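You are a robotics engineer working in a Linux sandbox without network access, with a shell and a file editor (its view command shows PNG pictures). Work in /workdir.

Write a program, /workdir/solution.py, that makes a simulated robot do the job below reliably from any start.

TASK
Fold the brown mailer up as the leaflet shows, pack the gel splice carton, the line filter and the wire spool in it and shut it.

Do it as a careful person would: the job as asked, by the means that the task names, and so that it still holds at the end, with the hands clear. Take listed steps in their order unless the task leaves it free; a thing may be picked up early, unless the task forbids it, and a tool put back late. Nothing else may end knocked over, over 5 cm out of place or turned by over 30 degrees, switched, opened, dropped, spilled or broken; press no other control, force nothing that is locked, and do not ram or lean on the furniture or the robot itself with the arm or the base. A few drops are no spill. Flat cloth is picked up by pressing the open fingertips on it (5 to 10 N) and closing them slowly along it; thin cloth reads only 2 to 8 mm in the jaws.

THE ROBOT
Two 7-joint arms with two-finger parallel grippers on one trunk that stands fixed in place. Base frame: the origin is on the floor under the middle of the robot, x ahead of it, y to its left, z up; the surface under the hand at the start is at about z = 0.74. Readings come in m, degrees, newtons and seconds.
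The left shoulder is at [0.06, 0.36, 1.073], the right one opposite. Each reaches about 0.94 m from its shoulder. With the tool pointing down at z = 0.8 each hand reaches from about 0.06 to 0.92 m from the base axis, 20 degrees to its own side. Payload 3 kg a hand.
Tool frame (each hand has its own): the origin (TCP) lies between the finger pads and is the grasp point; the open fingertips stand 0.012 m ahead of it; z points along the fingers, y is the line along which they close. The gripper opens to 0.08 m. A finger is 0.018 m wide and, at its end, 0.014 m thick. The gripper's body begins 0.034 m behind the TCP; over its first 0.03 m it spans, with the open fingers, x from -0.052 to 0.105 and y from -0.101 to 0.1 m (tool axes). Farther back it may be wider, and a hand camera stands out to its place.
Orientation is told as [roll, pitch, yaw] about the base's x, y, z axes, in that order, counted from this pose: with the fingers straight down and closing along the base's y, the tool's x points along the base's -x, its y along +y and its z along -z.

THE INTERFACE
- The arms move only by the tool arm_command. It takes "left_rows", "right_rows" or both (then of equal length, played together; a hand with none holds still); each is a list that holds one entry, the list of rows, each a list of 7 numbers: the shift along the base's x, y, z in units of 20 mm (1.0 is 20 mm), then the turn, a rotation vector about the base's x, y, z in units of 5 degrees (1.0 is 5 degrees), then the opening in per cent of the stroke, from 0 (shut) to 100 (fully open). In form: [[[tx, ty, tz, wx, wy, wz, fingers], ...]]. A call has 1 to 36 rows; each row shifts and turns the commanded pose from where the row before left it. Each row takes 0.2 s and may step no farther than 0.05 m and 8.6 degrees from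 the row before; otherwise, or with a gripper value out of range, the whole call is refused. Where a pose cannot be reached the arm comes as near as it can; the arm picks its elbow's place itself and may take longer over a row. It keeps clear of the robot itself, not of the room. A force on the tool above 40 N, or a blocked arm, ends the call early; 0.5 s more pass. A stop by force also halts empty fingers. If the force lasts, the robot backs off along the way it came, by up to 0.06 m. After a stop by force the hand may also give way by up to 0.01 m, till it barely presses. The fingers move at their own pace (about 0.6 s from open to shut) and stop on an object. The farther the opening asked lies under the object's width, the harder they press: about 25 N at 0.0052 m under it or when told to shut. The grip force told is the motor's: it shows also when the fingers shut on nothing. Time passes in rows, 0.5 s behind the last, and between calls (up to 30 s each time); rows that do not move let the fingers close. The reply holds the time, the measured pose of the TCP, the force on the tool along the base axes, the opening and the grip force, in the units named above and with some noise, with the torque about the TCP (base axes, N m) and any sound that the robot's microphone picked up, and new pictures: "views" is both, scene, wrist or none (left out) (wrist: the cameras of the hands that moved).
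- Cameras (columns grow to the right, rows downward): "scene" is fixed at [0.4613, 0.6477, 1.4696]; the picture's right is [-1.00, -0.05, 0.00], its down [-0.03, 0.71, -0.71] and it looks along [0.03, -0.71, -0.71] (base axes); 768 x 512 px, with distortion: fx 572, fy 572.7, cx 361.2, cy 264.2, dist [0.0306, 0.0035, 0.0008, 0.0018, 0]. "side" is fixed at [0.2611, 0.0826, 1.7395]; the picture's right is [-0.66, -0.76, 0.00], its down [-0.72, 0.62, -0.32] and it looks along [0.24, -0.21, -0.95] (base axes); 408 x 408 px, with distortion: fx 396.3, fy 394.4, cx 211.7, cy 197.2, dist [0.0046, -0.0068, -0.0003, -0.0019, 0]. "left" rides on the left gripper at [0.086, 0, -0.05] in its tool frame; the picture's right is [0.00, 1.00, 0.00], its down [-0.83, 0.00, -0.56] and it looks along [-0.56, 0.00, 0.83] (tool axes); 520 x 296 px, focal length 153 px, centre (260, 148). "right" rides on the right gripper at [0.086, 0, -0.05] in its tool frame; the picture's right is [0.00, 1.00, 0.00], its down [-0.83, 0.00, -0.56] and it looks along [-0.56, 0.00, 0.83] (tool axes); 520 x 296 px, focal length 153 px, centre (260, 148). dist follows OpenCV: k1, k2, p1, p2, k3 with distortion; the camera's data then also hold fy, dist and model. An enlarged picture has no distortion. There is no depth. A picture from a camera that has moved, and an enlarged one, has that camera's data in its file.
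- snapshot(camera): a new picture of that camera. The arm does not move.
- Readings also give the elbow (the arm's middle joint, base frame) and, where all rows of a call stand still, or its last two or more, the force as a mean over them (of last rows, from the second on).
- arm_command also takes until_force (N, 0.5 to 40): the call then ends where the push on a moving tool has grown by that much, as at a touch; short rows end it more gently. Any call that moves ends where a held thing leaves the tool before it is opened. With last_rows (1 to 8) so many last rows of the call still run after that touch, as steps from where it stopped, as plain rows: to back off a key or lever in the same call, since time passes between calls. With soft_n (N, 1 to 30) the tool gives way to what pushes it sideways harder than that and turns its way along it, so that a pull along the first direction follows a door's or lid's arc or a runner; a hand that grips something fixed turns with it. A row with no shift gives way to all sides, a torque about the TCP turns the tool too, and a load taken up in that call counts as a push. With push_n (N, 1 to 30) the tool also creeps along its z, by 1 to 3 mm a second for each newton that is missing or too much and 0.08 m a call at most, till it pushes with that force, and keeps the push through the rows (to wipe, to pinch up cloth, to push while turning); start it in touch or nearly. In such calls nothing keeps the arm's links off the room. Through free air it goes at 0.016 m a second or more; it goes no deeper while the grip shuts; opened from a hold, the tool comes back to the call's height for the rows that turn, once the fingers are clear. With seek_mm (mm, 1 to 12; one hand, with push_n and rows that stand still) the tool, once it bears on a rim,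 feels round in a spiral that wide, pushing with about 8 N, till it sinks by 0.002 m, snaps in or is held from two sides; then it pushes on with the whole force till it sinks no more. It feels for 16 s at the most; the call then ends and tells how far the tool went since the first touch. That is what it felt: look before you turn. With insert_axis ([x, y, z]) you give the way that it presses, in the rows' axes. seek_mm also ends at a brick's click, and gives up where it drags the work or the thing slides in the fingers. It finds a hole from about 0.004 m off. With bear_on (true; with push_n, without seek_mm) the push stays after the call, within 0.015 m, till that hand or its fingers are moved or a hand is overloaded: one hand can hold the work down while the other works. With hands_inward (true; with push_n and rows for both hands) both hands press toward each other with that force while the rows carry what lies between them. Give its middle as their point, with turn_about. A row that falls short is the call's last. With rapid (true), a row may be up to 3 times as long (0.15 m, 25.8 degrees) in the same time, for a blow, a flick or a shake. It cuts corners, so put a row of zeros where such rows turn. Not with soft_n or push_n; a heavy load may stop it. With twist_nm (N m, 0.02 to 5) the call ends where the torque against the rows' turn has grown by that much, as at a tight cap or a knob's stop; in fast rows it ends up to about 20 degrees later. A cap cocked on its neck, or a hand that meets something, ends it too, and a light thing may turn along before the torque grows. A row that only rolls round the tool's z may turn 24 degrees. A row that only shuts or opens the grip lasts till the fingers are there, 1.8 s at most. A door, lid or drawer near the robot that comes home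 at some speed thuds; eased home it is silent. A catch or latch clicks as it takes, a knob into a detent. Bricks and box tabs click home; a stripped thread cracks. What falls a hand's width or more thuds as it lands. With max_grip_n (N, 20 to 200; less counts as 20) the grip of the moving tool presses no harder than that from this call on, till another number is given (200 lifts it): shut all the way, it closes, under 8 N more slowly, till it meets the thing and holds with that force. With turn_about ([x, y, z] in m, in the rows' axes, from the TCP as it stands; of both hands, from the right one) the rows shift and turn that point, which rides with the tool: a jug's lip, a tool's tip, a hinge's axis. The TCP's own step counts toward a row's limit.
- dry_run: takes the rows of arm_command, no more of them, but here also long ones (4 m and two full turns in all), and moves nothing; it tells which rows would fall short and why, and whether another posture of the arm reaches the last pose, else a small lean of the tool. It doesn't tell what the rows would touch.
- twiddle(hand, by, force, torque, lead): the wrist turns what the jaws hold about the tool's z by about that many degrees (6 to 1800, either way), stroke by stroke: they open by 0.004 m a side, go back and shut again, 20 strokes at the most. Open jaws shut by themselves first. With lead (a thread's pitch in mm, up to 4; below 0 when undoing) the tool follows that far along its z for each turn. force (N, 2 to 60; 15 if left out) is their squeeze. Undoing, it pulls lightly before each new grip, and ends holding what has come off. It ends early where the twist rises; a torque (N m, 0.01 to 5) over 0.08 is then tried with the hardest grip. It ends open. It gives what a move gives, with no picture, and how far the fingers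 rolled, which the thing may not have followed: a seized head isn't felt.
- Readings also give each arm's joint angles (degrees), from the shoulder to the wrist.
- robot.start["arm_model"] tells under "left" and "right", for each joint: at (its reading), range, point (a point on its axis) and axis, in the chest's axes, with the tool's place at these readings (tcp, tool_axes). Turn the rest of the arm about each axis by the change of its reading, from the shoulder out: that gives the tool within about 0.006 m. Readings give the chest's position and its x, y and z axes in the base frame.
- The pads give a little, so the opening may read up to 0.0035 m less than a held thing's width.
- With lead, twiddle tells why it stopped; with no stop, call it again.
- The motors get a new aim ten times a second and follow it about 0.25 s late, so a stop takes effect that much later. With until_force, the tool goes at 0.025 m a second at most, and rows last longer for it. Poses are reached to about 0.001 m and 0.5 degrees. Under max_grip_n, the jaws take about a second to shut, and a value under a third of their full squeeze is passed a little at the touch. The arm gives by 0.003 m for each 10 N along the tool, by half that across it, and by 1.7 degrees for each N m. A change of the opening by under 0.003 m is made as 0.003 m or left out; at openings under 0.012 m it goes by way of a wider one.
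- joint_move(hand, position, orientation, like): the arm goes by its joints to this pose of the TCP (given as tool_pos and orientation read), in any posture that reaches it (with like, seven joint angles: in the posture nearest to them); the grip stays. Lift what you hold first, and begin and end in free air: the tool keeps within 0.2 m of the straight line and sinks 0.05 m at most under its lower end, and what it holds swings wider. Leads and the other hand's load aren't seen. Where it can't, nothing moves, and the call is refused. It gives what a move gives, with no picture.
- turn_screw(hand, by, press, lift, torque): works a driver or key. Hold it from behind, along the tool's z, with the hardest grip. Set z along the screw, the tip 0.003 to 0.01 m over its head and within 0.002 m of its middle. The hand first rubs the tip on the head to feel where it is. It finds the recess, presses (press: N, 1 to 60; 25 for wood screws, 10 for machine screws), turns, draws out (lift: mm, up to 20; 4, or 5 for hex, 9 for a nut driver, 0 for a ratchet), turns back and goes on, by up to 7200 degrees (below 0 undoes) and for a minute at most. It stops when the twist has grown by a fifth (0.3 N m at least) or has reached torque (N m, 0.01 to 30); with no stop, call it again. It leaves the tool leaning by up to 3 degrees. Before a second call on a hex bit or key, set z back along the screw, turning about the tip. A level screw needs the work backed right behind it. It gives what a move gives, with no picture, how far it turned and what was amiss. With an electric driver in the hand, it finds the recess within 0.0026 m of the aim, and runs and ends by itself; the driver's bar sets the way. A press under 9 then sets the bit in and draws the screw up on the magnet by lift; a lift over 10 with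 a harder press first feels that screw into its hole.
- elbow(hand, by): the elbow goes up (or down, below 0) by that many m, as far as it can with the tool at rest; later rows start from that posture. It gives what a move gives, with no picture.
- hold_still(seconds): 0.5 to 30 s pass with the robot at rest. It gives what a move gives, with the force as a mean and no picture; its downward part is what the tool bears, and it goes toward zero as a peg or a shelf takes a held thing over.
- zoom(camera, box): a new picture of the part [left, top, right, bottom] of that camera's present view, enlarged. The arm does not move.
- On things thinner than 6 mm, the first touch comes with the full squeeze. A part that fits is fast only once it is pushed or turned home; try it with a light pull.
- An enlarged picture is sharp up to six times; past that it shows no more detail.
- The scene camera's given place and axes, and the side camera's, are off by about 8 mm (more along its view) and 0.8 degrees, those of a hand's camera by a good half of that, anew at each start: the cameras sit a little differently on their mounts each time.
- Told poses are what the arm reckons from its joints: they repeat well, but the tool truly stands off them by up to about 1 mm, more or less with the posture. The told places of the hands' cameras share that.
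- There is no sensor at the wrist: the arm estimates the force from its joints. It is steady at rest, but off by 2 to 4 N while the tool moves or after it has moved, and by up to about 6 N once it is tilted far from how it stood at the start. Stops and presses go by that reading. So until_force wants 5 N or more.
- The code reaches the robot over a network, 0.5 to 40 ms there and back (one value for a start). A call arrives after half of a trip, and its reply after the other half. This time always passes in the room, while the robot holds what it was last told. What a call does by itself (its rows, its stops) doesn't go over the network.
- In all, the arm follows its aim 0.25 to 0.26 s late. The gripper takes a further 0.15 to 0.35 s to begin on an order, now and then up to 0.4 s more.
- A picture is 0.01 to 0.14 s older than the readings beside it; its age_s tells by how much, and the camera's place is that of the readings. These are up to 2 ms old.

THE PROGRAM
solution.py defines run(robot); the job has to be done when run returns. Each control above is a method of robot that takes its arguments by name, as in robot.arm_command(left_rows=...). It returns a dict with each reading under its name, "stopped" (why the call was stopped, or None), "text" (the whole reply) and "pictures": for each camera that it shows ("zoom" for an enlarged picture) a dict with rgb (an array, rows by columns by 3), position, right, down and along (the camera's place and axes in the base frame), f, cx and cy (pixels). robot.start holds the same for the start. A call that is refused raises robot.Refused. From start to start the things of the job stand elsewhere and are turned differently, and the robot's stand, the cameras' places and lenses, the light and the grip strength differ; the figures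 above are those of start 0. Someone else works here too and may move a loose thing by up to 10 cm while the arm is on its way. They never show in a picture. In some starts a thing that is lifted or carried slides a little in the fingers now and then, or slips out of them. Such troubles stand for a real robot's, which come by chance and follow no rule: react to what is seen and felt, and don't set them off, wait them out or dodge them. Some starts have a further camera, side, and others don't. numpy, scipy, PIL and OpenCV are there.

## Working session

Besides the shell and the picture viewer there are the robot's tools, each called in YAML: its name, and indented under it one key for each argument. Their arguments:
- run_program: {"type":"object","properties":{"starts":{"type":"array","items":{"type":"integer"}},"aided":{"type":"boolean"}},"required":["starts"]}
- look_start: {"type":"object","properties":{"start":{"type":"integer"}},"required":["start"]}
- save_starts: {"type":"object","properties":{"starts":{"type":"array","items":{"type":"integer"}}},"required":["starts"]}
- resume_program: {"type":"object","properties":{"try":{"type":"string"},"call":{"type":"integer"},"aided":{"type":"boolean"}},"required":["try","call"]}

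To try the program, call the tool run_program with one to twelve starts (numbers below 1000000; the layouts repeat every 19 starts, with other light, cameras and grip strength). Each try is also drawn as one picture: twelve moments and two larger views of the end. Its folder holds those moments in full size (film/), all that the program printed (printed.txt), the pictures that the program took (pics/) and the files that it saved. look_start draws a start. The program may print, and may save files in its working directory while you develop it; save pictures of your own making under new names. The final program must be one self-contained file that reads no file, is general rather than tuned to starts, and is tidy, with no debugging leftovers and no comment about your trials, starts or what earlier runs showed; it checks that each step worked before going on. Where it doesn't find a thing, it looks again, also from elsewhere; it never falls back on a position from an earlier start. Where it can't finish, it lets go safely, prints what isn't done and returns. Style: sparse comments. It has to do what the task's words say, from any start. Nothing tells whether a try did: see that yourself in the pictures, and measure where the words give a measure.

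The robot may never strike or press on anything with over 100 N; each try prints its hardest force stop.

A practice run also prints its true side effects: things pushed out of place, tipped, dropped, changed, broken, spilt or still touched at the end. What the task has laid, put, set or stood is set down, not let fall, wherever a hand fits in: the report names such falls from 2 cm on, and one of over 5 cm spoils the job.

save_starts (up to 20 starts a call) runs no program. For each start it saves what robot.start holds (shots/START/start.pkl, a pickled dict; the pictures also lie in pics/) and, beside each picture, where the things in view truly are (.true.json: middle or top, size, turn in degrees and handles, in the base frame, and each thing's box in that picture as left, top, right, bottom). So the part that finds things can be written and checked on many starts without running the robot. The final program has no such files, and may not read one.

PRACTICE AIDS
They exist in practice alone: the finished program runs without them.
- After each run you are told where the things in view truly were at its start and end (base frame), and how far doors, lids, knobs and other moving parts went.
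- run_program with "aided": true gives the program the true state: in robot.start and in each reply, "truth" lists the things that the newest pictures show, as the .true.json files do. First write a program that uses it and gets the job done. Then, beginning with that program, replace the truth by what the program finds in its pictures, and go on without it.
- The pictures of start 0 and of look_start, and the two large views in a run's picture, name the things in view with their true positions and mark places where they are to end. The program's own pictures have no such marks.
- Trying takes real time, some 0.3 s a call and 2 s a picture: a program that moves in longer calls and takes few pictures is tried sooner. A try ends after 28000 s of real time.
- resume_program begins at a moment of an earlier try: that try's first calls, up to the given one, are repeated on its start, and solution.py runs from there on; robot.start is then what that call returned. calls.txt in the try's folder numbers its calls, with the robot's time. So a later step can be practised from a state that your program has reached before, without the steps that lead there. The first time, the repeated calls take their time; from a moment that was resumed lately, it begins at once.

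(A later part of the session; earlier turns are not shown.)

View /workdir/out/a.png

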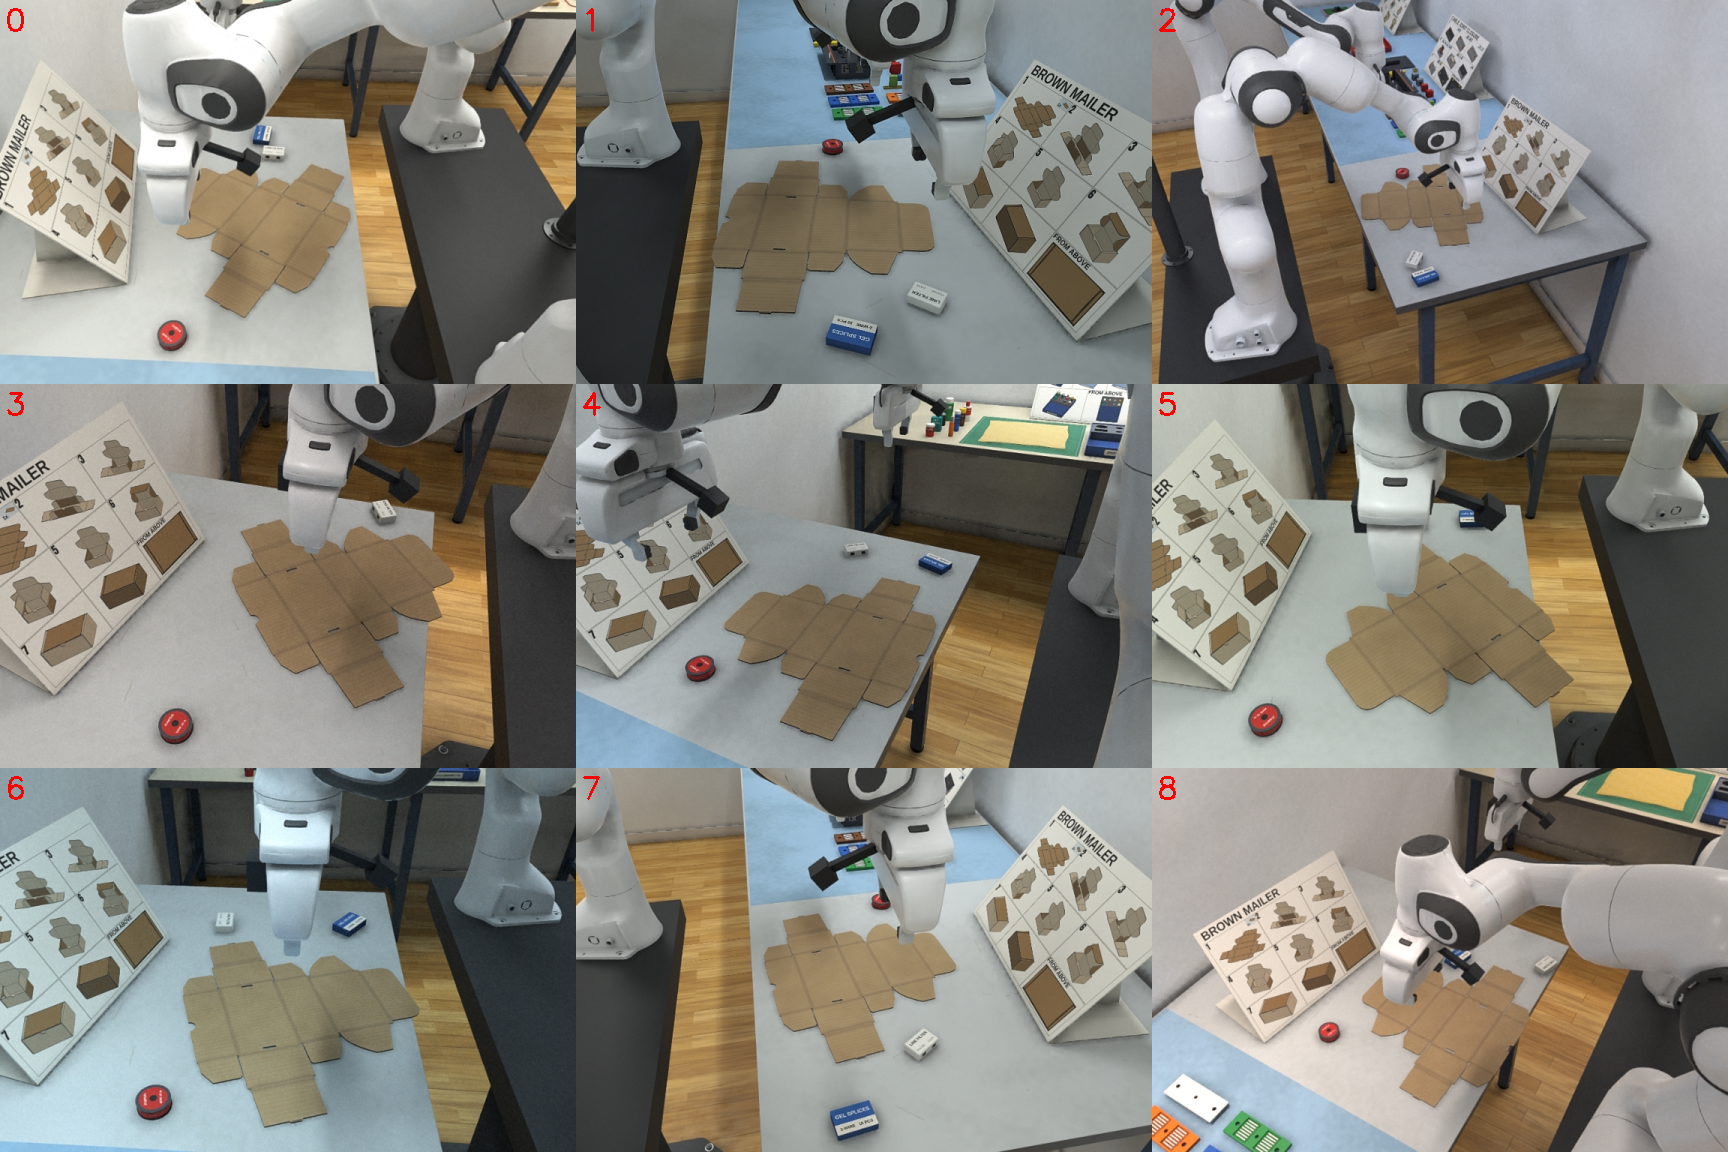

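View /workdir/out/b.png

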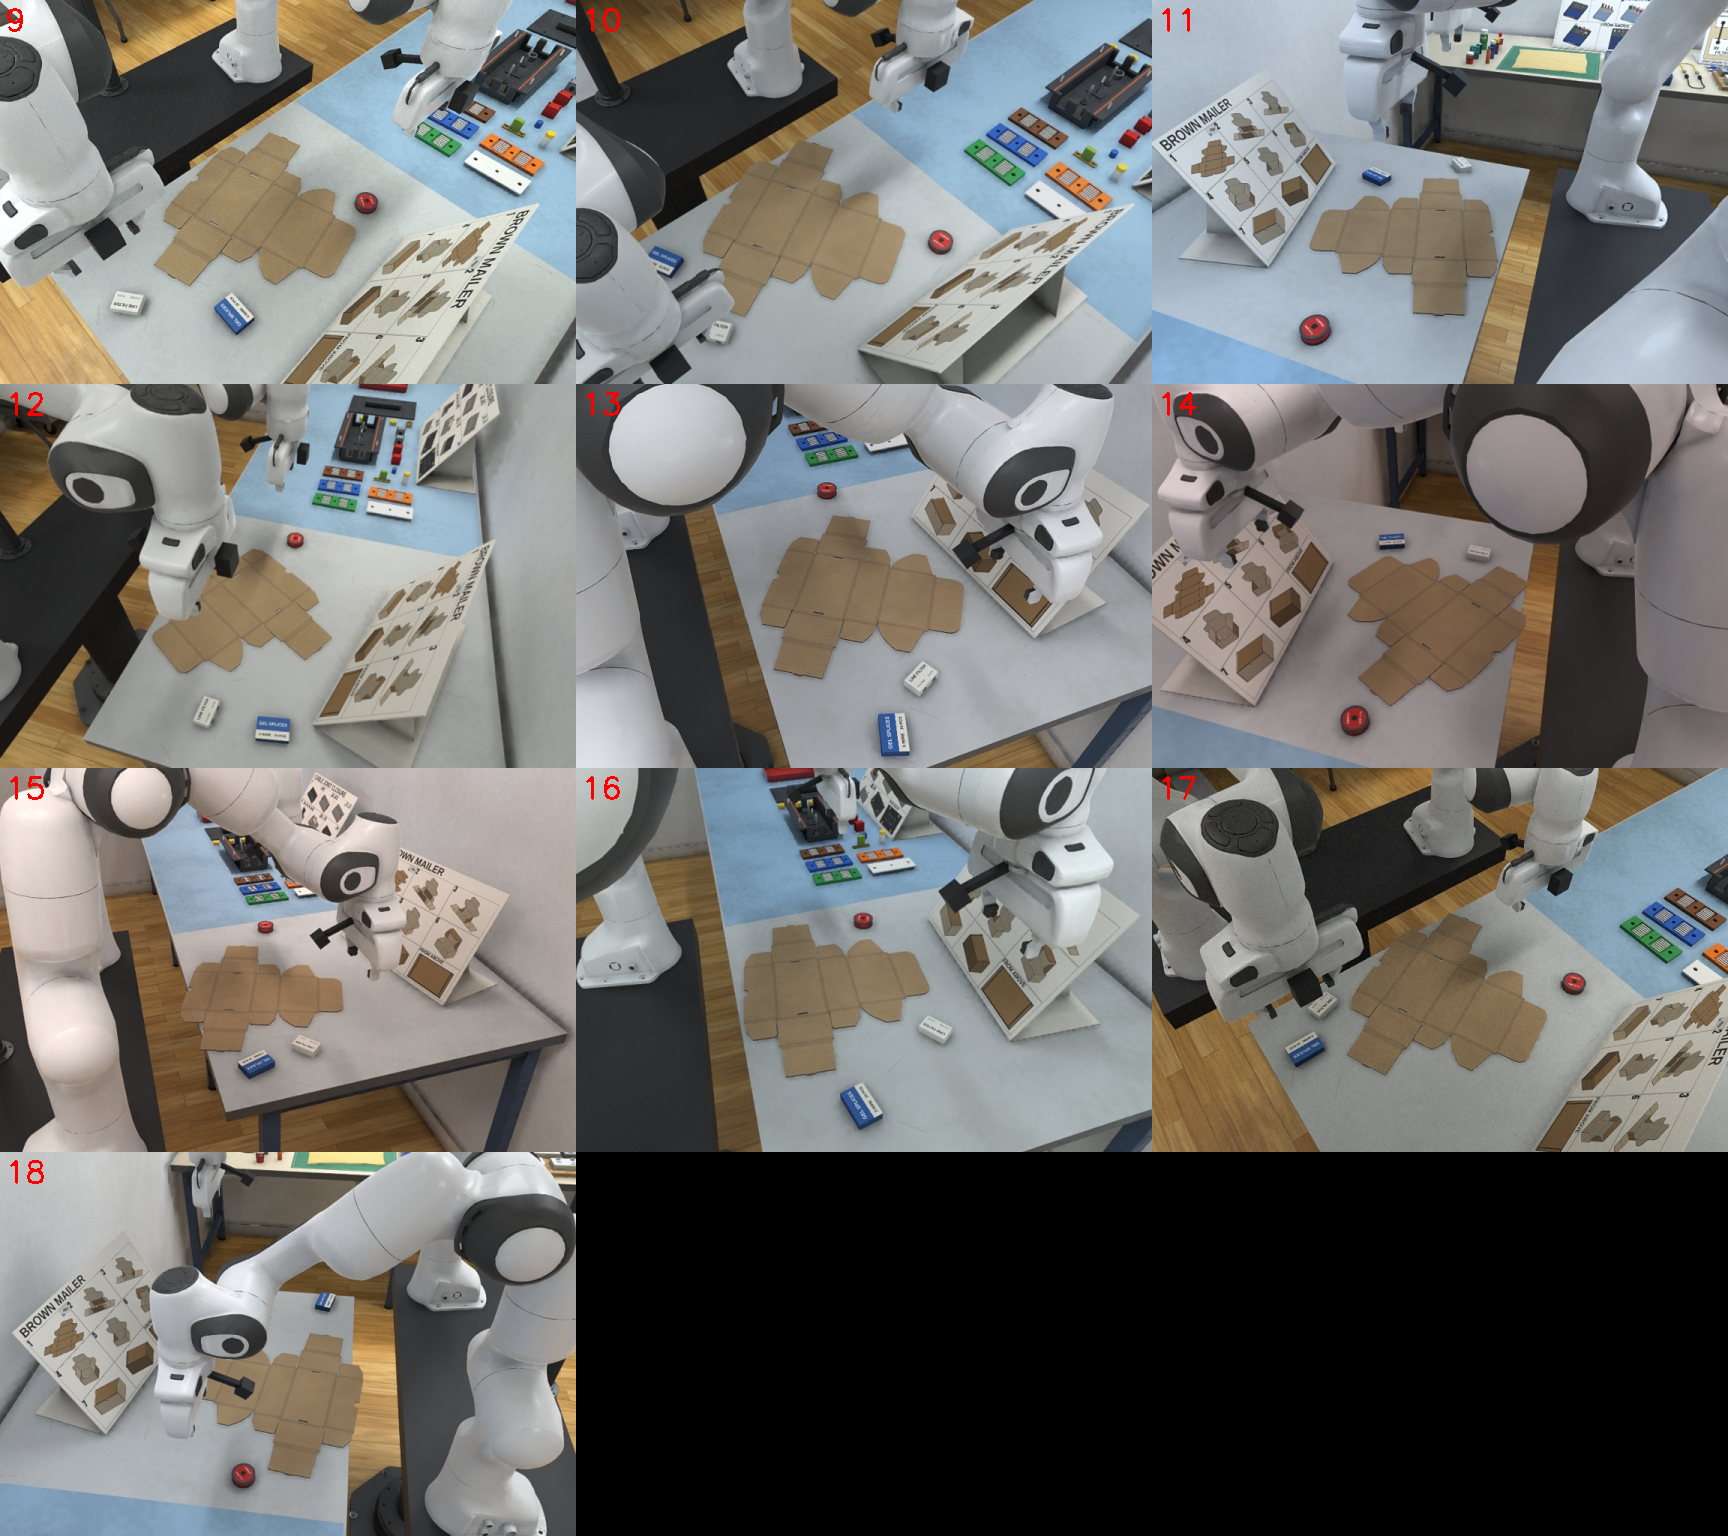

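```bash
cd /workdir; cat > solution.py <<'E'
import numpy as np, pickle
def run(robot):
    s=robot.start
    print([k for k in s], dir(robot))
    print(s.get('truth'))
    r=robot.zoom(camera='scene',box=[500,70,768,460])
    print(r['text']); print({k:(v if k!='rgb' else v.shape) for k,v in r['pictures']['zoom'].items()})
    # face the leaflet with the left camera
    r=robot.arm_command(right_rows=[[[-0.3,-1,0.5,0,0,0,100]]*8],left_rows=[[[-0.3,-1.0,0.3,0,-0.8,0,100]]*8],views='both')
    print(r['text'])
    r=robot.zoom(camera='left',box=[130,0,390,296])
    r=robot.zoom(camera='scene',box=[170,200,490,440])
E
```

```text
(no output)
```

run_program:
  starts: [1]
  aided: true

```text
start 1: the program ran to its end; ended at 2 s after 4 calls; force stops 0; side effects: none; picture: runs/002_start1/film.png
truly, at the start (base frame, m): brown mailer middle [0.363, 0.025, 0.741], turned -101.0 degrees; gel splice carton middle [0.444, -0.267, 0.748], turned 155.0 degrees; brown mailer inside top [0.367, 0.024, 0.743], turned -101.0 degrees; line filter middle [0.573, -0.212, 0.749], turned 142.0 degrees; wire spool middle [0.49, 0.294, 0.748], turned -80.0 degrees; brown mailer left lid wing middle [0.547, 0.093, 0.741], turned to 0.0 degrees (shut 90.0, open 0.0); brown mailer left back ear middle [0.466, 0.115, 0.741], turned to 0.0 degrees (shut 90.0, open 0.0); brown mailer right lid wing middle [0.509, -0.107, 0.741], turned to 0.0 degrees (shut 90.0, open 0.0); brown mailer left inner wall middle [0.4, 0.216, 0.741], turned to -0.0 degrees (shut 90.0, open 0.0); brown mailer left wall top middle [0.393, 0.181, 0.741], turned to -0.0 degrees (shut 90.0, open 0.0); brown mailer left outer wall middle [0.386, 0.145, 0.741], turned to -0.0 degrees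 (shut 90.0, open 0.0); brown mailer lid middle [0.529, -0.007, 0.741], turned to -0.0 degrees (shut 90.0, open 0.0); brown mailer right back ear middle [0.425, -0.097, 0.741], turned to 0.0 degrees (shut 90.0, open 0.0); brown mailer back wall middle [0.447, 0.009, 0.741], turned to -0.0 degrees (shut 90.0, open 0.0); brown mailer tuck flap middle [0.607, -0.022, 0.741], turned to -0.0 degrees (shut 90.0, open 0.0); brown mailer right inner wall middle [0.326, -0.166, 0.741], turned to -0.0 degrees (shut 90.0, open 0.0)
truly, at the end (base frame, m): brown mailer middle [0.363, 0.025, 0.741], turned -101.0 degrees; gel splice carton middle [0.444, -0.267, 0.748], turned 155.0 degrees; brown mailer inside top [0.367, 0.024, 0.743], turned -101.0 degrees; line filter middle [0.573, -0.212, 0.749], turned 142.0 degrees; wire spool middle [0.49, 0.294, 0.748], turned -80.0 degrees; brown mailer lid middle [0.529, -0.007, 0.741], turned to -0.0 degrees (shut 90.0, open 0.0); brown mailer back wall middle [0.447, 0.009, 0.741], turned to -0.0 degrees (shut 90.0, open 0.0); brown mailer left lid wing middle [0.547, 0.093, 0.741], turned to 0.0 degrees (shut 90.0, open 0.0); brown mailer left back ear middle [0.466, 0.115, 0.741], turned to 0.0 degrees (shut 90.0, open 0.0); brown mailer tuck flap middle [0.607, -0.022, 0.741], turned to -0.0 degrees (shut 90.0, open 0.0); brown mailer right lid wing middle [0.509, -0.107, 0.741], turned to 0.0 degrees (shut 90.0, open 0.0); brown mailer right back ear middle [0.425, -0.097, 0.741], turned to 0.0 degrees (shut 90.0, open 0.0); brown mailer left outer wall middle [0.386, 0.145, 0.741], turned to -0.0 degrees (shut 90.0, open 0.0); brown mailer left wall top middle [0.393, 0.181, 0.741], turned to -0.0 degrees (shut 90.0, open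 0.0); brown mailer right outer wall middle [0.34, -0.095, 0.741], turned to -0.0 degrees (shut 90.0, open 0.0); brown mailer left inner wall middle [0.4, 0.216, 0.741], turned to -0.0 degrees (shut 90.0, open 0.0)
truly, parts that move: brown mailer left lid wing turns from 90 (shut) to 0 (open) degrees: 0 at the start, 0 to 0 on the way, 0 at the end; brown mailer left back ear turns from 90 (shut) to 0 (open) degrees: 0 at the start, 0 to 0 on the way, 0 at the end; brown mailer right lid wing turns from 90 (shut) to 0 (open) degrees: 0 at the start, 0 to 0 on the way, 0 at the end; brown mailer left inner wall turns from 90 (shut) to 0 (open) degrees: -0 at the start, -0 to -0 on the way, -0 at the end; brown mailer left wall top turns from 90 (shut) to 0 (open) degrees: -0 at the start, -0 to -0 on the way, -0 at the end; brown mailer left outer wall turns from 90 (shut) to 0 (open) degrees: -0 at the start, -0 to -0 on the way, -0 at the end; brown mailer lid turns from 90 (shut) to 0 (open) degrees: -0 at the start, -0 to -0 on the way, -0 at the end; brown mailer right back ear turns from 90 (shut) to 0 (open) degrees: 0 at the start, 0 to 0 on the way, 0 at the end
rns', 'axis': [0.98, -0.19, 0.0], 'pivot': [0.393, 0.177, 0.741], 'now': -0.0, 'shut_open': [90.0, 0.0]}, {'name': 'brown mailer left outer wall', 'centre': [0.386, 0.145, 0.741], 'moves': 'turns', 'axis': [0.98, -0.19, 0.0], 'pivot': [0.38, 0.111, 0.741], 'now': -0.0, 'shut_open': [90.0, 0.0]}, {'name': 'brown mailer lid', 'centre': [0.529, -0.007, 0.741], 'moves': 'turns', 'axis': [-0.19, -0.98, 0.0], 'pivot': [0.48, 0.002, 0.741], 'now': -0.0, 'shut_open': [90.0, 0.0]}, {'name': 'brown mailer right back ear', 'centre': [0.425, -0.097, 0.741], 'handles': [[0.418, -0.112, 0.741]], 'moves': 'turns',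 'axis': [-0.98, 0.19, 0.0], 'pivot': [0.431, -0.075, 0.741], 'now': 0.0, 'shut_open': [90.0, 0.0]}, {'name': 'brown mailer back wall', 'centre': [0.447, 0.009, 0.741], 'moves': 'turns', 'axis': [-0.19, -0.98, 0.0], 'pivot': [0.414, 0.015, 0.741], 'now': -0.0, 'shut_open': [90.0, 0.0]}, {'name': 'brown mailer tuck flap', 'centre': [0.607, -0.022, 0.741], 'handles': [[0.629, -0.026, 0.741]], 'moves': 'turns', 'axis': [-0.19, -0.98, 0.0], 'pivot': [0.577, -0.017, 0.741], 'now': -0.0, 'shut_open': [90.0, 0.0]}, {'name': 'brown mailer right inner wall', 'centre': [0.326, -0.166, 0.741], 'handles': [[0.321, -0.191, 0.741]], 'moves': 'turns', 'axis': [-0.98, 0.19, 0.0], 'pivot': [0.332, -0.134, 0.741], 'now': -0.0, 'shut_open': [90.0, 0.0]}]
1.32 times; it has an f, cx and cy of its own
{'position': array([ 0.3467, -0.7562,  1.3349]), 'right': array([ 0.986 , -0.1665,  0.    ]), 'down': array([-0.0934, -0.5534, -0.8277]), 'along': array([ 0.1378,  0.8161, -0.5612]), 'f': 877.4, 'cx': 234.0, 'cy': 255.1, 'age_s': 0.019, 'rgb': (512, 768, 3)}
time_s: 2.4
left_tool_pos: [0.5029, 0.0276, 1.0216]
left_orientation: [0.1, -31.9, 0.0]
left_contact_force: [-0.6, 1.7, 0.2]
left_ft_torque: [-0.19, 0.19, -0.02]
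left_width: 0.0799
left_grasp_force: 0.2
left_joint angles: [19.4, -3.1, 18.7, 137.0, -43.9, 26.8, 74.7]
left_elbow: [0.1087, 0.3149, 1.393]
right_tool_pos: [0.5007, -0.3775, 1.0718]
right_orientation: [0.0, 0.0, -0.1]
right_contact_force: [-0.8, 1.2, -0.7]
right_ft_torque: [-0.08, -0.05, 0.12]
right_width: 0.0799
right_grasp_force: 0.0
right_joint angles: [0.3, -18.3, -2.4, 138.2, -0.8, 60.1, -1.6]
right_elbow: [0.039, -0.3639, 1.399]
left joints allow a turn about the tool's z of: [280.0, -40.0]
right joints allow a turn about the tool's z of: [130.0, -250.0]
chest position: [-0.0001, -0.0001, 1.073]
chest axes: [[1.0, -0.0001, 0.0], [0.0001, 1.0, 0.0], [0.0, 0.0, 1.0]]
```

```bash
cd /workdir; ls -R runs/002_start1; head -c 1500 runs/002_start1/printed.txt; cat runs/002_start1/calls.txt
```

```text
runs/002_start1:
calls.txt
film
film.png
pics
printed.txt
solution.py

runs/002_start1/film:
00_0s.png
01_0s.png
02_0s.png
03_2s.png
04_2s.png
05_2s.png
06_2s.png
07_2s.png
08_2s.png
09_2s.png
10_2s.png
11_2s.png

runs/002_start1/pics:
000_left.json
000_left.png
000_right.json
000_right.png
000_scene.json
000_scene.png
000_side.json
000_side.png
001_zoom.json
001_zoom.png
002_left.json
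002_left.png
002_right.json
002_right.png
002_scene.json
002_scene.png
003_zoom.json
003_zoom.png
004_zoom.json
004_zoom.png
['stopped', 'text', 'time_s', 'left_tool_pos', 'left_orientation', 'left_contact_force', 'left_ft_torque', 'left_width', 'left_grasp_force', 'left_joint angles', 'left_elbow', 'right_tool_pos', 'right_orientation', 'right_contact_force', 'right_ft_torque', 'right_width', 'right_grasp_force', 'right_joint angles', 'right_elbow', 'chest position', 'chest axes', 'truth', 'pictures', 'arm_model'] ['Refused', '__class__', '__delattr__', '__dict__', '__dir__', '__doc__', '__eq__', '__firstlineno__', '__format__', '__ge__', '__getattr__', '__getattribute__', '__getstate__', '__gt__', '__hash__', '__init__', '__init_subclass__', '__le__', '__lt__', '__module__', '__ne__', '__new__', '__reduce__', '__reduce_ex__', '__repr__', '__setattr__', '__sizeof__', '__static_attributes__', '__str__', '__subclasshook__', '__weakref__', '_answer', '_n', 'start']
[{'name': 'brown mailer', 'centre': [0.363, 0.025, 0.741], 'size': [0.176, 0.103, 0.003], 'yaw': -101.0, 'tilt': 0, 'foot_top_z': [0.74, 0.743]}, {'name': 'gel splice carton', 'centre': [0.444, -0.267, 0.748], 'size': [0.066, 0.044, 0.017], 'yaw': 155.0, 'tilt': 0, 'foot_top_z': [0.74, 0.757]}, {'name': 'brown mailer inside', 'top': [0.367, 0.024, 0.743], 'size': [0.132, 0.076], 'yaw': -101.0}, {'name': 'line filter', 'centre': [0.573, -0.212, 0.749], 'size': [0.056, 0.036, 0.018], 'yaw': 142.0, 'tilt': 0, 'foot_top_z': [0.74, 0.758]}, {'name': 'wire spool', 'centre': [0.49, 0.294, 0.748], 'size': [0.05, 0.05, 0.017], 'yaw': -80.0, 'tilt':1 0.0 s zoom
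2 2.4 s arm_command
3 2.4 s zoom
4 2.5 s zoom
```

View /workdir/runs/002_start1/pics/003_zoom.png

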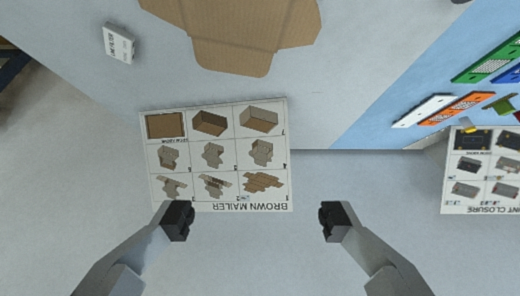

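View /workdir/runs/002_start1/pics/002_left.png

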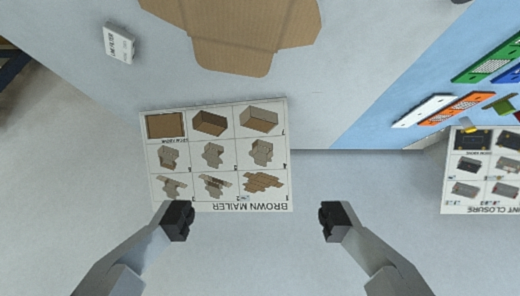

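View /workdir/runs/002_start1/pics/004_zoom.png

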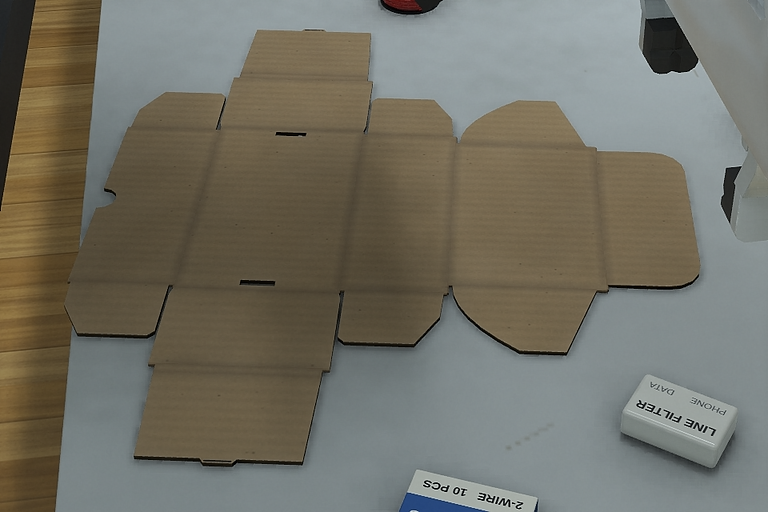

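View /workdir/runs/002_start1/film.png

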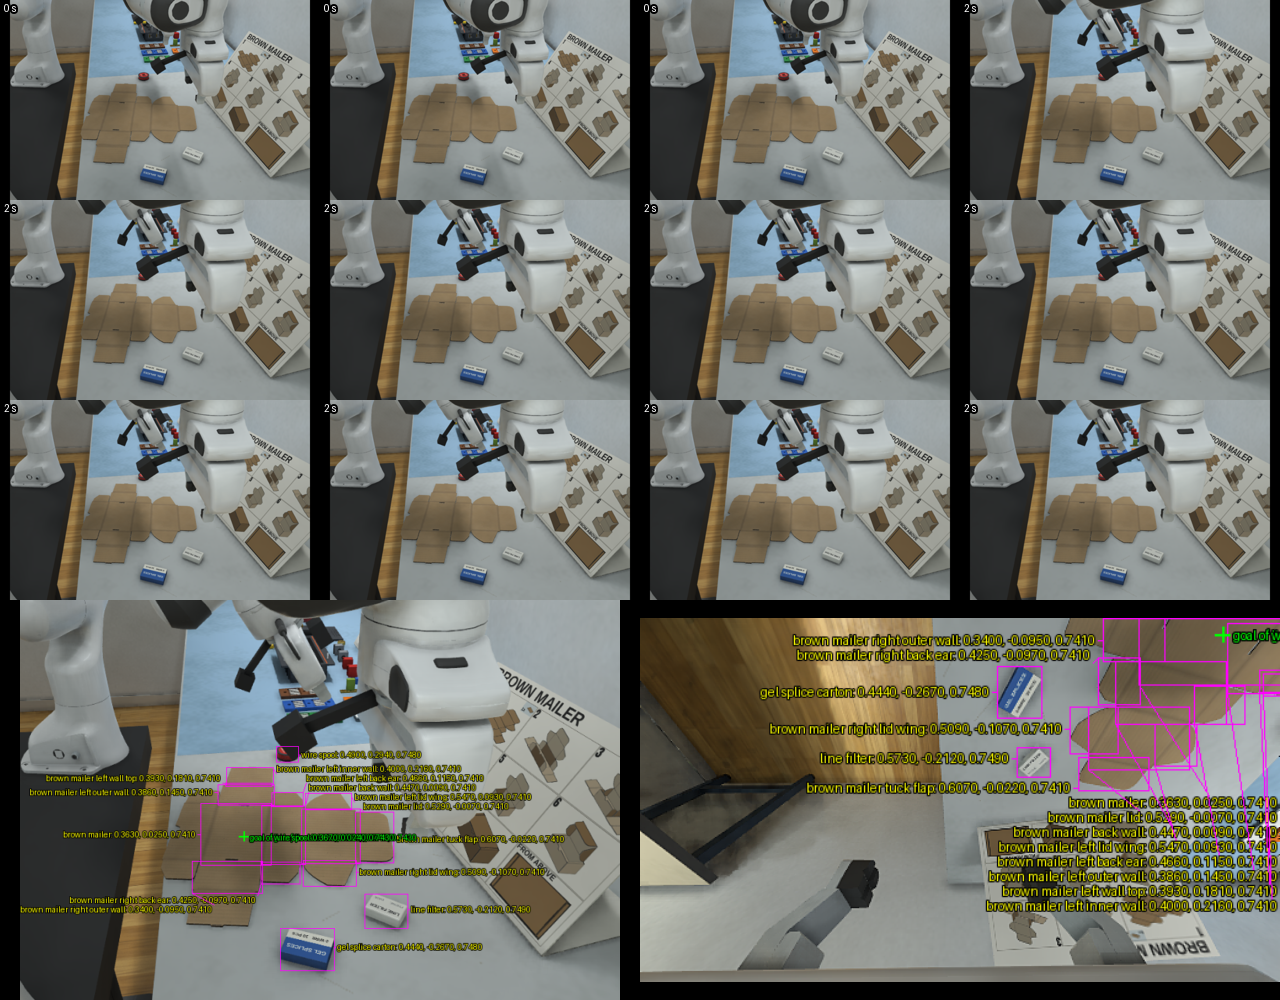

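```bash
cd /workdir; cat > solution.py <<'E'
import numpy as np, pickle, cv2
def run(robot):
    r=robot.arm_command(right_rows=[[[-0.3,-1,0.5,0,0,0,100]]*8],left_rows=[[[-0.3,0.0,0.3,0,-0.8,0,100]]*8])
    r=robot.arm_command(left_rows=[[[0.3,-1.1,-0.5,0,-0.2,0,100]]*8],views='wrist')
    p=r['pictures']['left']
    im=p['rgb']
    r=robot.zoom(camera='left',box=[130,70,390,218])
    for y in (90,130,170):
      for x in (170,250):
        r=robot.zoom(camera='left',box=[x-30,y-25,x+70,y+32])
E
```

```text
(no output)
```

run_program:
  starts: [1]

```text
start 1: the program ran to its end; ended at 5 s after 9 calls; force stops 0; side effects: none; picture: runs/003_start1/film.png
truly, at the start (base frame, m): brown mailer middle [0.363, 0.025, 0.741], turned -101.0 degrees; gel splice carton middle [0.444, -0.267, 0.748], turned 155.0 degrees; brown mailer inside top [0.367, 0.024, 0.743], turned -101.0 degrees; line filter middle [0.573, -0.212, 0.749], turned 142.0 degrees; wire spool middle [0.49, 0.294, 0.748], turned -80.0 degrees; brown mailer left lid wing middle [0.547, 0.093, 0.741], turned to 0.0 degrees (shut 90.0, open 0.0); brown mailer left back ear middle [0.466, 0.115, 0.741], turned to 0.0 degrees (shut 90.0, open 0.0); brown mailer right lid wing middle [0.509, -0.107, 0.741], turned to 0.0 degrees (shut 90.0, open 0.0); brown mailer left inner wall middle [0.4, 0.216, 0.741], turned to -0.0 degrees (shut 90.0, open 0.0); brown mailer left wall top middle [0.393, 0.181, 0.741], turned to -0.0 degrees (shut 90.0, open 0.0); brown mailer left outer wall middle [0.386, 0.145, 0.741], turned to -0.0 degrees (shut 90.0, open 0.0); brown mailer lid middle [0.529, -0.007, 0.741], turned to -0.0 degrees (shut 90.0, open 0.0); brown mailer right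 back ear middle [0.425, -0.097, 0.741], turned to 0.0 degrees (shut 90.0, open 0.0); brown mailer back wall middle [0.447, 0.009, 0.741], turned to -0.0 degrees (shut 90.0, open 0.0); brown mailer tuck flap middle [0.607, -0.022, 0.741], turned to -0.0 degrees (shut 90.0, open 0.0); brown mailer right inner wall middle [0.326, -0.166, 0.741], turned to -0.0 degrees (shut 90.0, open 0.0)
truly, at the end (base frame, m): brown mailer middle [0.363, 0.025, 0.741], turned -101.0 degrees; gel splice carton middle [0.444, -0.267, 0.748], turned 155.0 degrees; brown mailer inside top [0.367, 0.024, 0.743], turned -101.0 degrees; line filter middle [0.573, -0.212, 0.749], turned 142.0 degrees; wire spool middle [0.49, 0.294, 0.748], turned -80.0 degrees; brown mailer lid middle [0.529, -0.007, 0.741], turned to -0.0 degrees (shut 90.0, open 0.0); brown mailer tuck flap middle [0.607, -0.022, 0.741], turned to -0.0 degrees (shut 90.0, open 0.0); brown mailer left lid wing middle [0.547, 0.093, 0.741], turned to 0.0 degrees (shut 90.0, open 0.0); brown mailer back wall middle [0.447, 0.009, 0.741], turned to -0.0 degrees (shut 90.0, open 0.0); brown mailer right lid wing middle [0.509, -0.107, 0.741], turned to 0.0 degrees (shut 90.0, open 0.0); brown mailer left back ear middle [0.466, 0.115, 0.741], turned to 0.0 degrees (shut 90.0, open 0.0); brown mailer right back ear middle [0.425, -0.097, 0.741], turned to 0.0 degrees (shut 90.0, open 0.0); brown mailer left outer wall middle [0.386, 0.145, 0.741], turned to -0.0 degrees (shut 90.0, open 0.0); brown mailer left wall top middle [0.393, 0.181, 0.741], turned to -0.0 degrees (shut 90.0, open 0.0); brown mailer right outer wall middle [0.34, -0.095, 0.741], turned to -0.0 degrees (shut 90.0, open 0.0); leaflet middle [0.829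, -0.098, 0.873], turned -82.0 degrees
truly, parts that move: brown mailer left lid wing turns from 90 (shut) to 0 (open) degrees: 0 at the start, 0 to 0 on the way, 0 at the end; brown mailer left back ear turns from 90 (shut) to 0 (open) degrees: 0 at the start, 0 to 0 on the way, 0 at the end; brown mailer right lid wing turns from 90 (shut) to 0 (open) degrees: 0 at the start, 0 to 0 on the way, 0 at the end; brown mailer left inner wall turns from 90 (shut) to 0 (open) degrees: -0 at the start, -0 to -0 on the way, -0 at the end; brown mailer left wall top turns from 90 (shut) to 0 (open) degrees: -0 at the start, -0 to -0 on the way, -0 at the end; brown mailer left outer wall turns from 90 (shut) to 0 (open) degrees: -0 at the start, -0 to -0 on the way, -0 at the end; brown mailer lid turns from 90 (shut) to 0 (open) degrees: -0 at the start, -0 to -0 on the way, -0 at the end; brown mailer right back ear turns from 90 (shut) to 0 (open) degrees: 0 at the start, 0 to 0 on the way, 0 at the end
```

```bash
cd /workdir; ls runs/003_start1/pics; python3 -c "
import cv2,glob,numpy as np
f=sorted(glob.glob('runs/003_start1/pics/*zoom.png'))
I=[cv2.imread(x)[::-1,::-1] for x in f]
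cv2.imwrite('out/a.png',np.vstack([np.hstack([I[6],I[5]]),np.hstack([I[4],I[3]]),np.hstack([I[2],I[1]]),np.hstack([I[0],I[0]*0])]))"
```

```text
000_left.json
000_left.png
000_right.json
000_right.png
000_scene.json
000_scene.png
000_side.json
000_side.png
002_left.json
002_left.png
003_zoom.json
003_zoom.png
004_zoom.json
004_zoom.png
005_zoom.json
005_zoom.png
006_zoom.json
006_zoom.png
007_zoom.json
007_zoom.png
008_zoom.json
008_zoom.png
009_zoom.json
009_zoom.png
```

View /workdir/out/a.png

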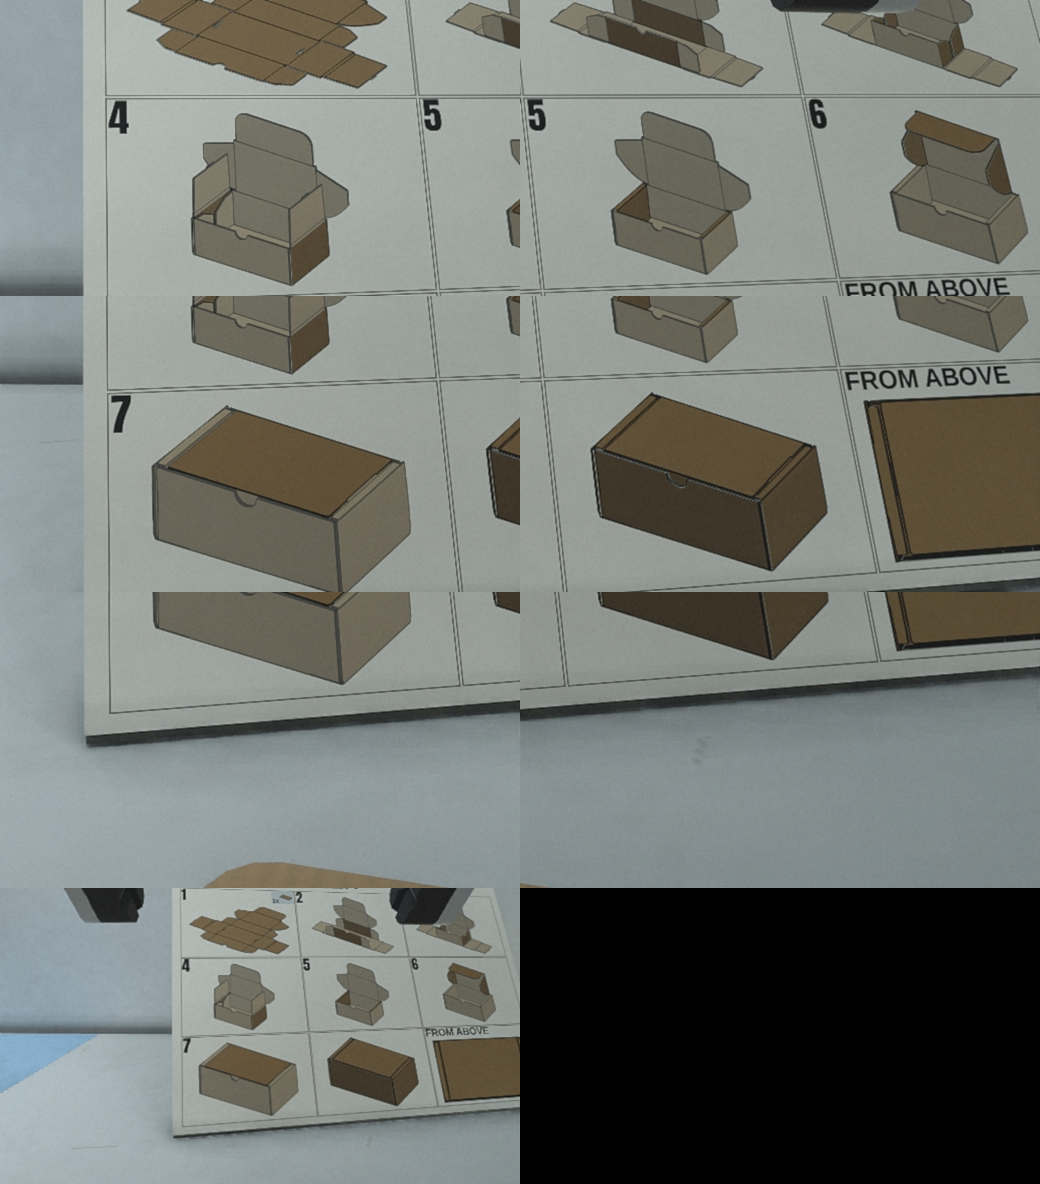

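```bash
cd /workdir; cat > dev/geo.py <<'E'
import json,glob,numpy as np
acc={}
for i in range(19):
    T={}
    for f in glob.glob(f'shots/{i}/pics/*.true.json'):
        for t in json.load(open(f))['things']: T[t['name']]=t
    m=T['brown mailer']; c=np.array(m['centre'][:2]); a=np.radians(m['yaw'])
    if 'brown mailer tuck flap' in T:
        d=np.array(T['brown mailer tuck flap']['centre'][:2])-c; a=np.arctan2(d[1],d[0])-np.pi/2
    R=np.array([[np.cos(a),np.sin(a)],[-np.sin(a),np.cos(a)]])
    for n,t in T.items():
        if 'pivot' in t:
            for k in('pivot','centre','handles'):
                if k in t: acc.setdefault((n,k),[]).append(R@(np.ravel(t[k])[:2]-c))
for k,v in sorted(acc.items()): print(k[0][13:],k[1],len(v),np.round(np.mean(v,0)*1000,1))
E
python3 dev/geo.py
cat > dev/lib0.py <<'E'
import numpy as np, cv2, pickle, time
from scipy.spatial.transform import Rotation as Rot
np.set_printoptions(precision=4,suppress=True,linewidth=160)
R0=np.diag([-1.,1.,-1.])
def rv(v): return Rot.from_rotvec(np.radians(v)).as_matrix()
def rpy(r,p,y): return Rot.from_euler('xyz',[r,p,y],degrees=True).as_matrix()@R0
class Bot:
    def __init__(s,robot):
        s.r=robot; s.last=robot.start; s.g={h:min(100,s.last[h+'_width']/0.0008) for h in('left','right')}
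    def pose(s,h): return np.array(s.last[h+'_tool_pos']),rpy(*s.last[h+'_orientation'])
    def rows(s,h,wps,v,w):
        p,R=s.pose(h); out=[]
        for wp in wps:
            q=p if wp[0] is None else np.array(wp[0],float); Q=R if len(wp)<2 or wp[1] is None else wp[1]
            if len(wp)>2 and wp[2] is not None: s.g[h]=wp[2]
            d=q-p; r=Rot.from_matrix(Q@R.T).as_rotvec(degrees=True)
            n=max(1,int(np.ceil(max(np.linalg.norm(d)/v,np.linalg.norm(r)/w)-1e-6)))
            out+=[[*(d/n/0.02),*(r/n/5),s.g[h]]]*n
            p,R=q,Q
        return [[float(x) for x in r] for r in out]
    def go(s,left=None,right=None,v=0.04,w=8,views=None,**kw):
        rows={h:s.rows(h,x,v,w) for h,x in(('left',left),('right',right)) if x}
        n=max(map(len,rows.values()))
        for h in rows: rows[h]+=[[0.]*6+[s.g[h]]]*(n-len(rows[h]))
        for i in range(0,n,36):
            a={h+'_rows':[rows[h][i:i+36]] for h in rows}
            if views and i+36>=n: a['views']=views
            s.last=s.r.arm_command(**a,**kw)
            if s.last['stopped']: print('STOP',s.last['stopped']); break
        return s.last
    def show(s,tag,hs=('left','right')):
        L=s.last
        print(tag,'t',L['time_s'],*[f"| {h[0]} {L[h+'_tool_pos']} {L[h+'_orientation']} F{L[h+'_contact_force']} w{L[h+'_width']}" for h in hs])
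    def zoom_at(s,cam,P,size,pic=None):
        if cam in('scene','side'): c=s.r.start['pictures'].get(cam) or s.r.snapshot(camera=cam)['pictures'][cam]
        else:
            p,R=s.pose(cam)
            c=dict(position=p+R@[0.086,0,-0.05],right=R@[0,1,0],down=R@[-0.826,0,-0.563],along=R@[-0.563,0,0.826],f=153.2,cx=260,cy=148)
        W,H={'scene':(768,512),'side':(408,408)}.get(cam,(520,296))
        d=np.array(P)-c['position']; z=d@c['along']
        u=c['cx']+c['f']*(d@c['right'])/z; v=c['cy']+c['f']*(d@c['down'])/z
        a=min(W/2,c['f']*size/z/2); b=a*H/W
        u=np.clip(u,a,W-a); v=np.clip(v,b,H-b)
        r=s.r.zoom(camera=cam,box=[int(u-a),int(v-b),int(u+a),int(v+b)])
        s.zl=r
        return r['pictures']['zoom']
def things(r): return {t['name'].replace('brown mailer ',''):t for t in r.get('truth') or []}
E
cat > dev/e1.py <<'E'
def run(robot):
    b=Bot(robot); T=things(robot.start); m=T['brown mailer']; c=np.array(m['centre'])
    b.go(left=[([0.45,0.35,1.1],)],right=[([0.5,0.012,1.0],rpy(0,34,0),100)],views='wrist')
    print('truth in motion reply',list(things(b.last)))
    b.show('a')
    pics=[]
    for dx,dy in[(-0.05,-0.08),(-0.05,0.08),(0.02,-0.16),(0.02,0.17),(0.1,-0.08),(0.1,0.08),(0.22,-0.08),(0.22,0.08),(0,0)]:
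        pics.append(b.zoom_at('right',c+[dx,dy,0],0.26))
    print('truth in zoom',list(things(b.zl)))
    pickle.dump((pics,T),open('blank.pkl','wb'))
    # gripper views
    b.go(right=[([0.45,-0.1,0.9],rpy(0,0,0),100)],left=[([0.45,0.16,0.93],rpy(0,0,-90),100)])
    b.show('b')
    b.go(left=[([0.45,0.2,0.95],rv([-50,0,0])@rpy(0,0,-90),100)],views='wrist')
    b.show('c')
    pics=[]
    for yaw,g in((0,100),(0,0),(90,0),(90,100)):
        b.go(right=[([0.45,-0.1,0.9],rpy(0,0,yaw),g),(None,),(None,),(None,),(None,)])
        b.show('d',['right'])
        for sz in(0.4,0.15):
            pics.append((b.zoom_at('left',[0.45,-0.1,0.93],sz),b.pose('right'),b.last['right_width']))
    pickle.dump(pics,open('grip.pkl','wb'))
E
cat dev/lib0.py dev/e1.py > solution.py
```

```text
back wall centre 15 [-0.1 85. ]
back wall pivot 15 [-0.  51.5]
front wall centre 5 [  0.  -84.6]
front wall pivot 5 [ -0.3 -51.6]
left back ear centre 19 [-107.7   83.5]
left back ear handles 19 [-124.4   79.7]
left back ear pivot 19 [-84.9  85.7]
left front ear centre 10 [-107.6  -83.6]
left front ear handles 10 [-124.5  -79.9]
left front ear pivot 10 [-85.  -85.9]
left inner wall centre 15 [-1.949e+02  1.000e-01]
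left inner wall handles 15 [-220.4   -0. ]
left inner wall pivot 15 [-162.2   -0. ]
left lid wing centre 18 [-101.5  168. ]
left lid wing handles 18 [-127.   177.3]
left lid wing pivot 18 [-77.1 166.7]
left outer wall centre 15 [-1.221e+02 -1.000e-01]
left outer wall pivot 15 [-88.3  -0. ]
left wall top centre 14 [-159.    -0.2]
left wall top pivot 14 [-155.2   -0. ]
lid centre 16 [  0.2 168.4]
lid pivot 16 [1.000e-01 1.184e+02]
right back ear centre 12 [107.7  83.5]
right back ear handles 12 [124.4  79.6]
right back ear pivot 12 [85.  85.7]
right front ear centre 5 [107.8 -83.8]
right front ear handles 5 [124.4 -80. ]
right front ear pivot 5 [ 84.8 -85.9]
right inner wall centre 12 [194.9   0. ]
right inner wall handles 12 [220.3  -0. ]
right inner wall pivot 12 [162.  -0.]
right lid wing centre 10 [101.7 167.7]
right lid wing handles 10 [127.3 177.1]
right lid wing pivot 10 [ 77.2 166.5]
right outer wall centre 8 [121.9  -0.2]
right outer wall pivot 8 [88.4 -0.2]
right wall top centre 10 [158.9  -0.2]
right wall top pivot 10 [ 1.553e+02 -1.000e-01]
tuck flap centre 13 [  0.  248.1]
tuck flap handles 13 [-1.000e-01  2.703e+02]
tuck flap pivot 13 [1.00e-01 2.18e+02]
```

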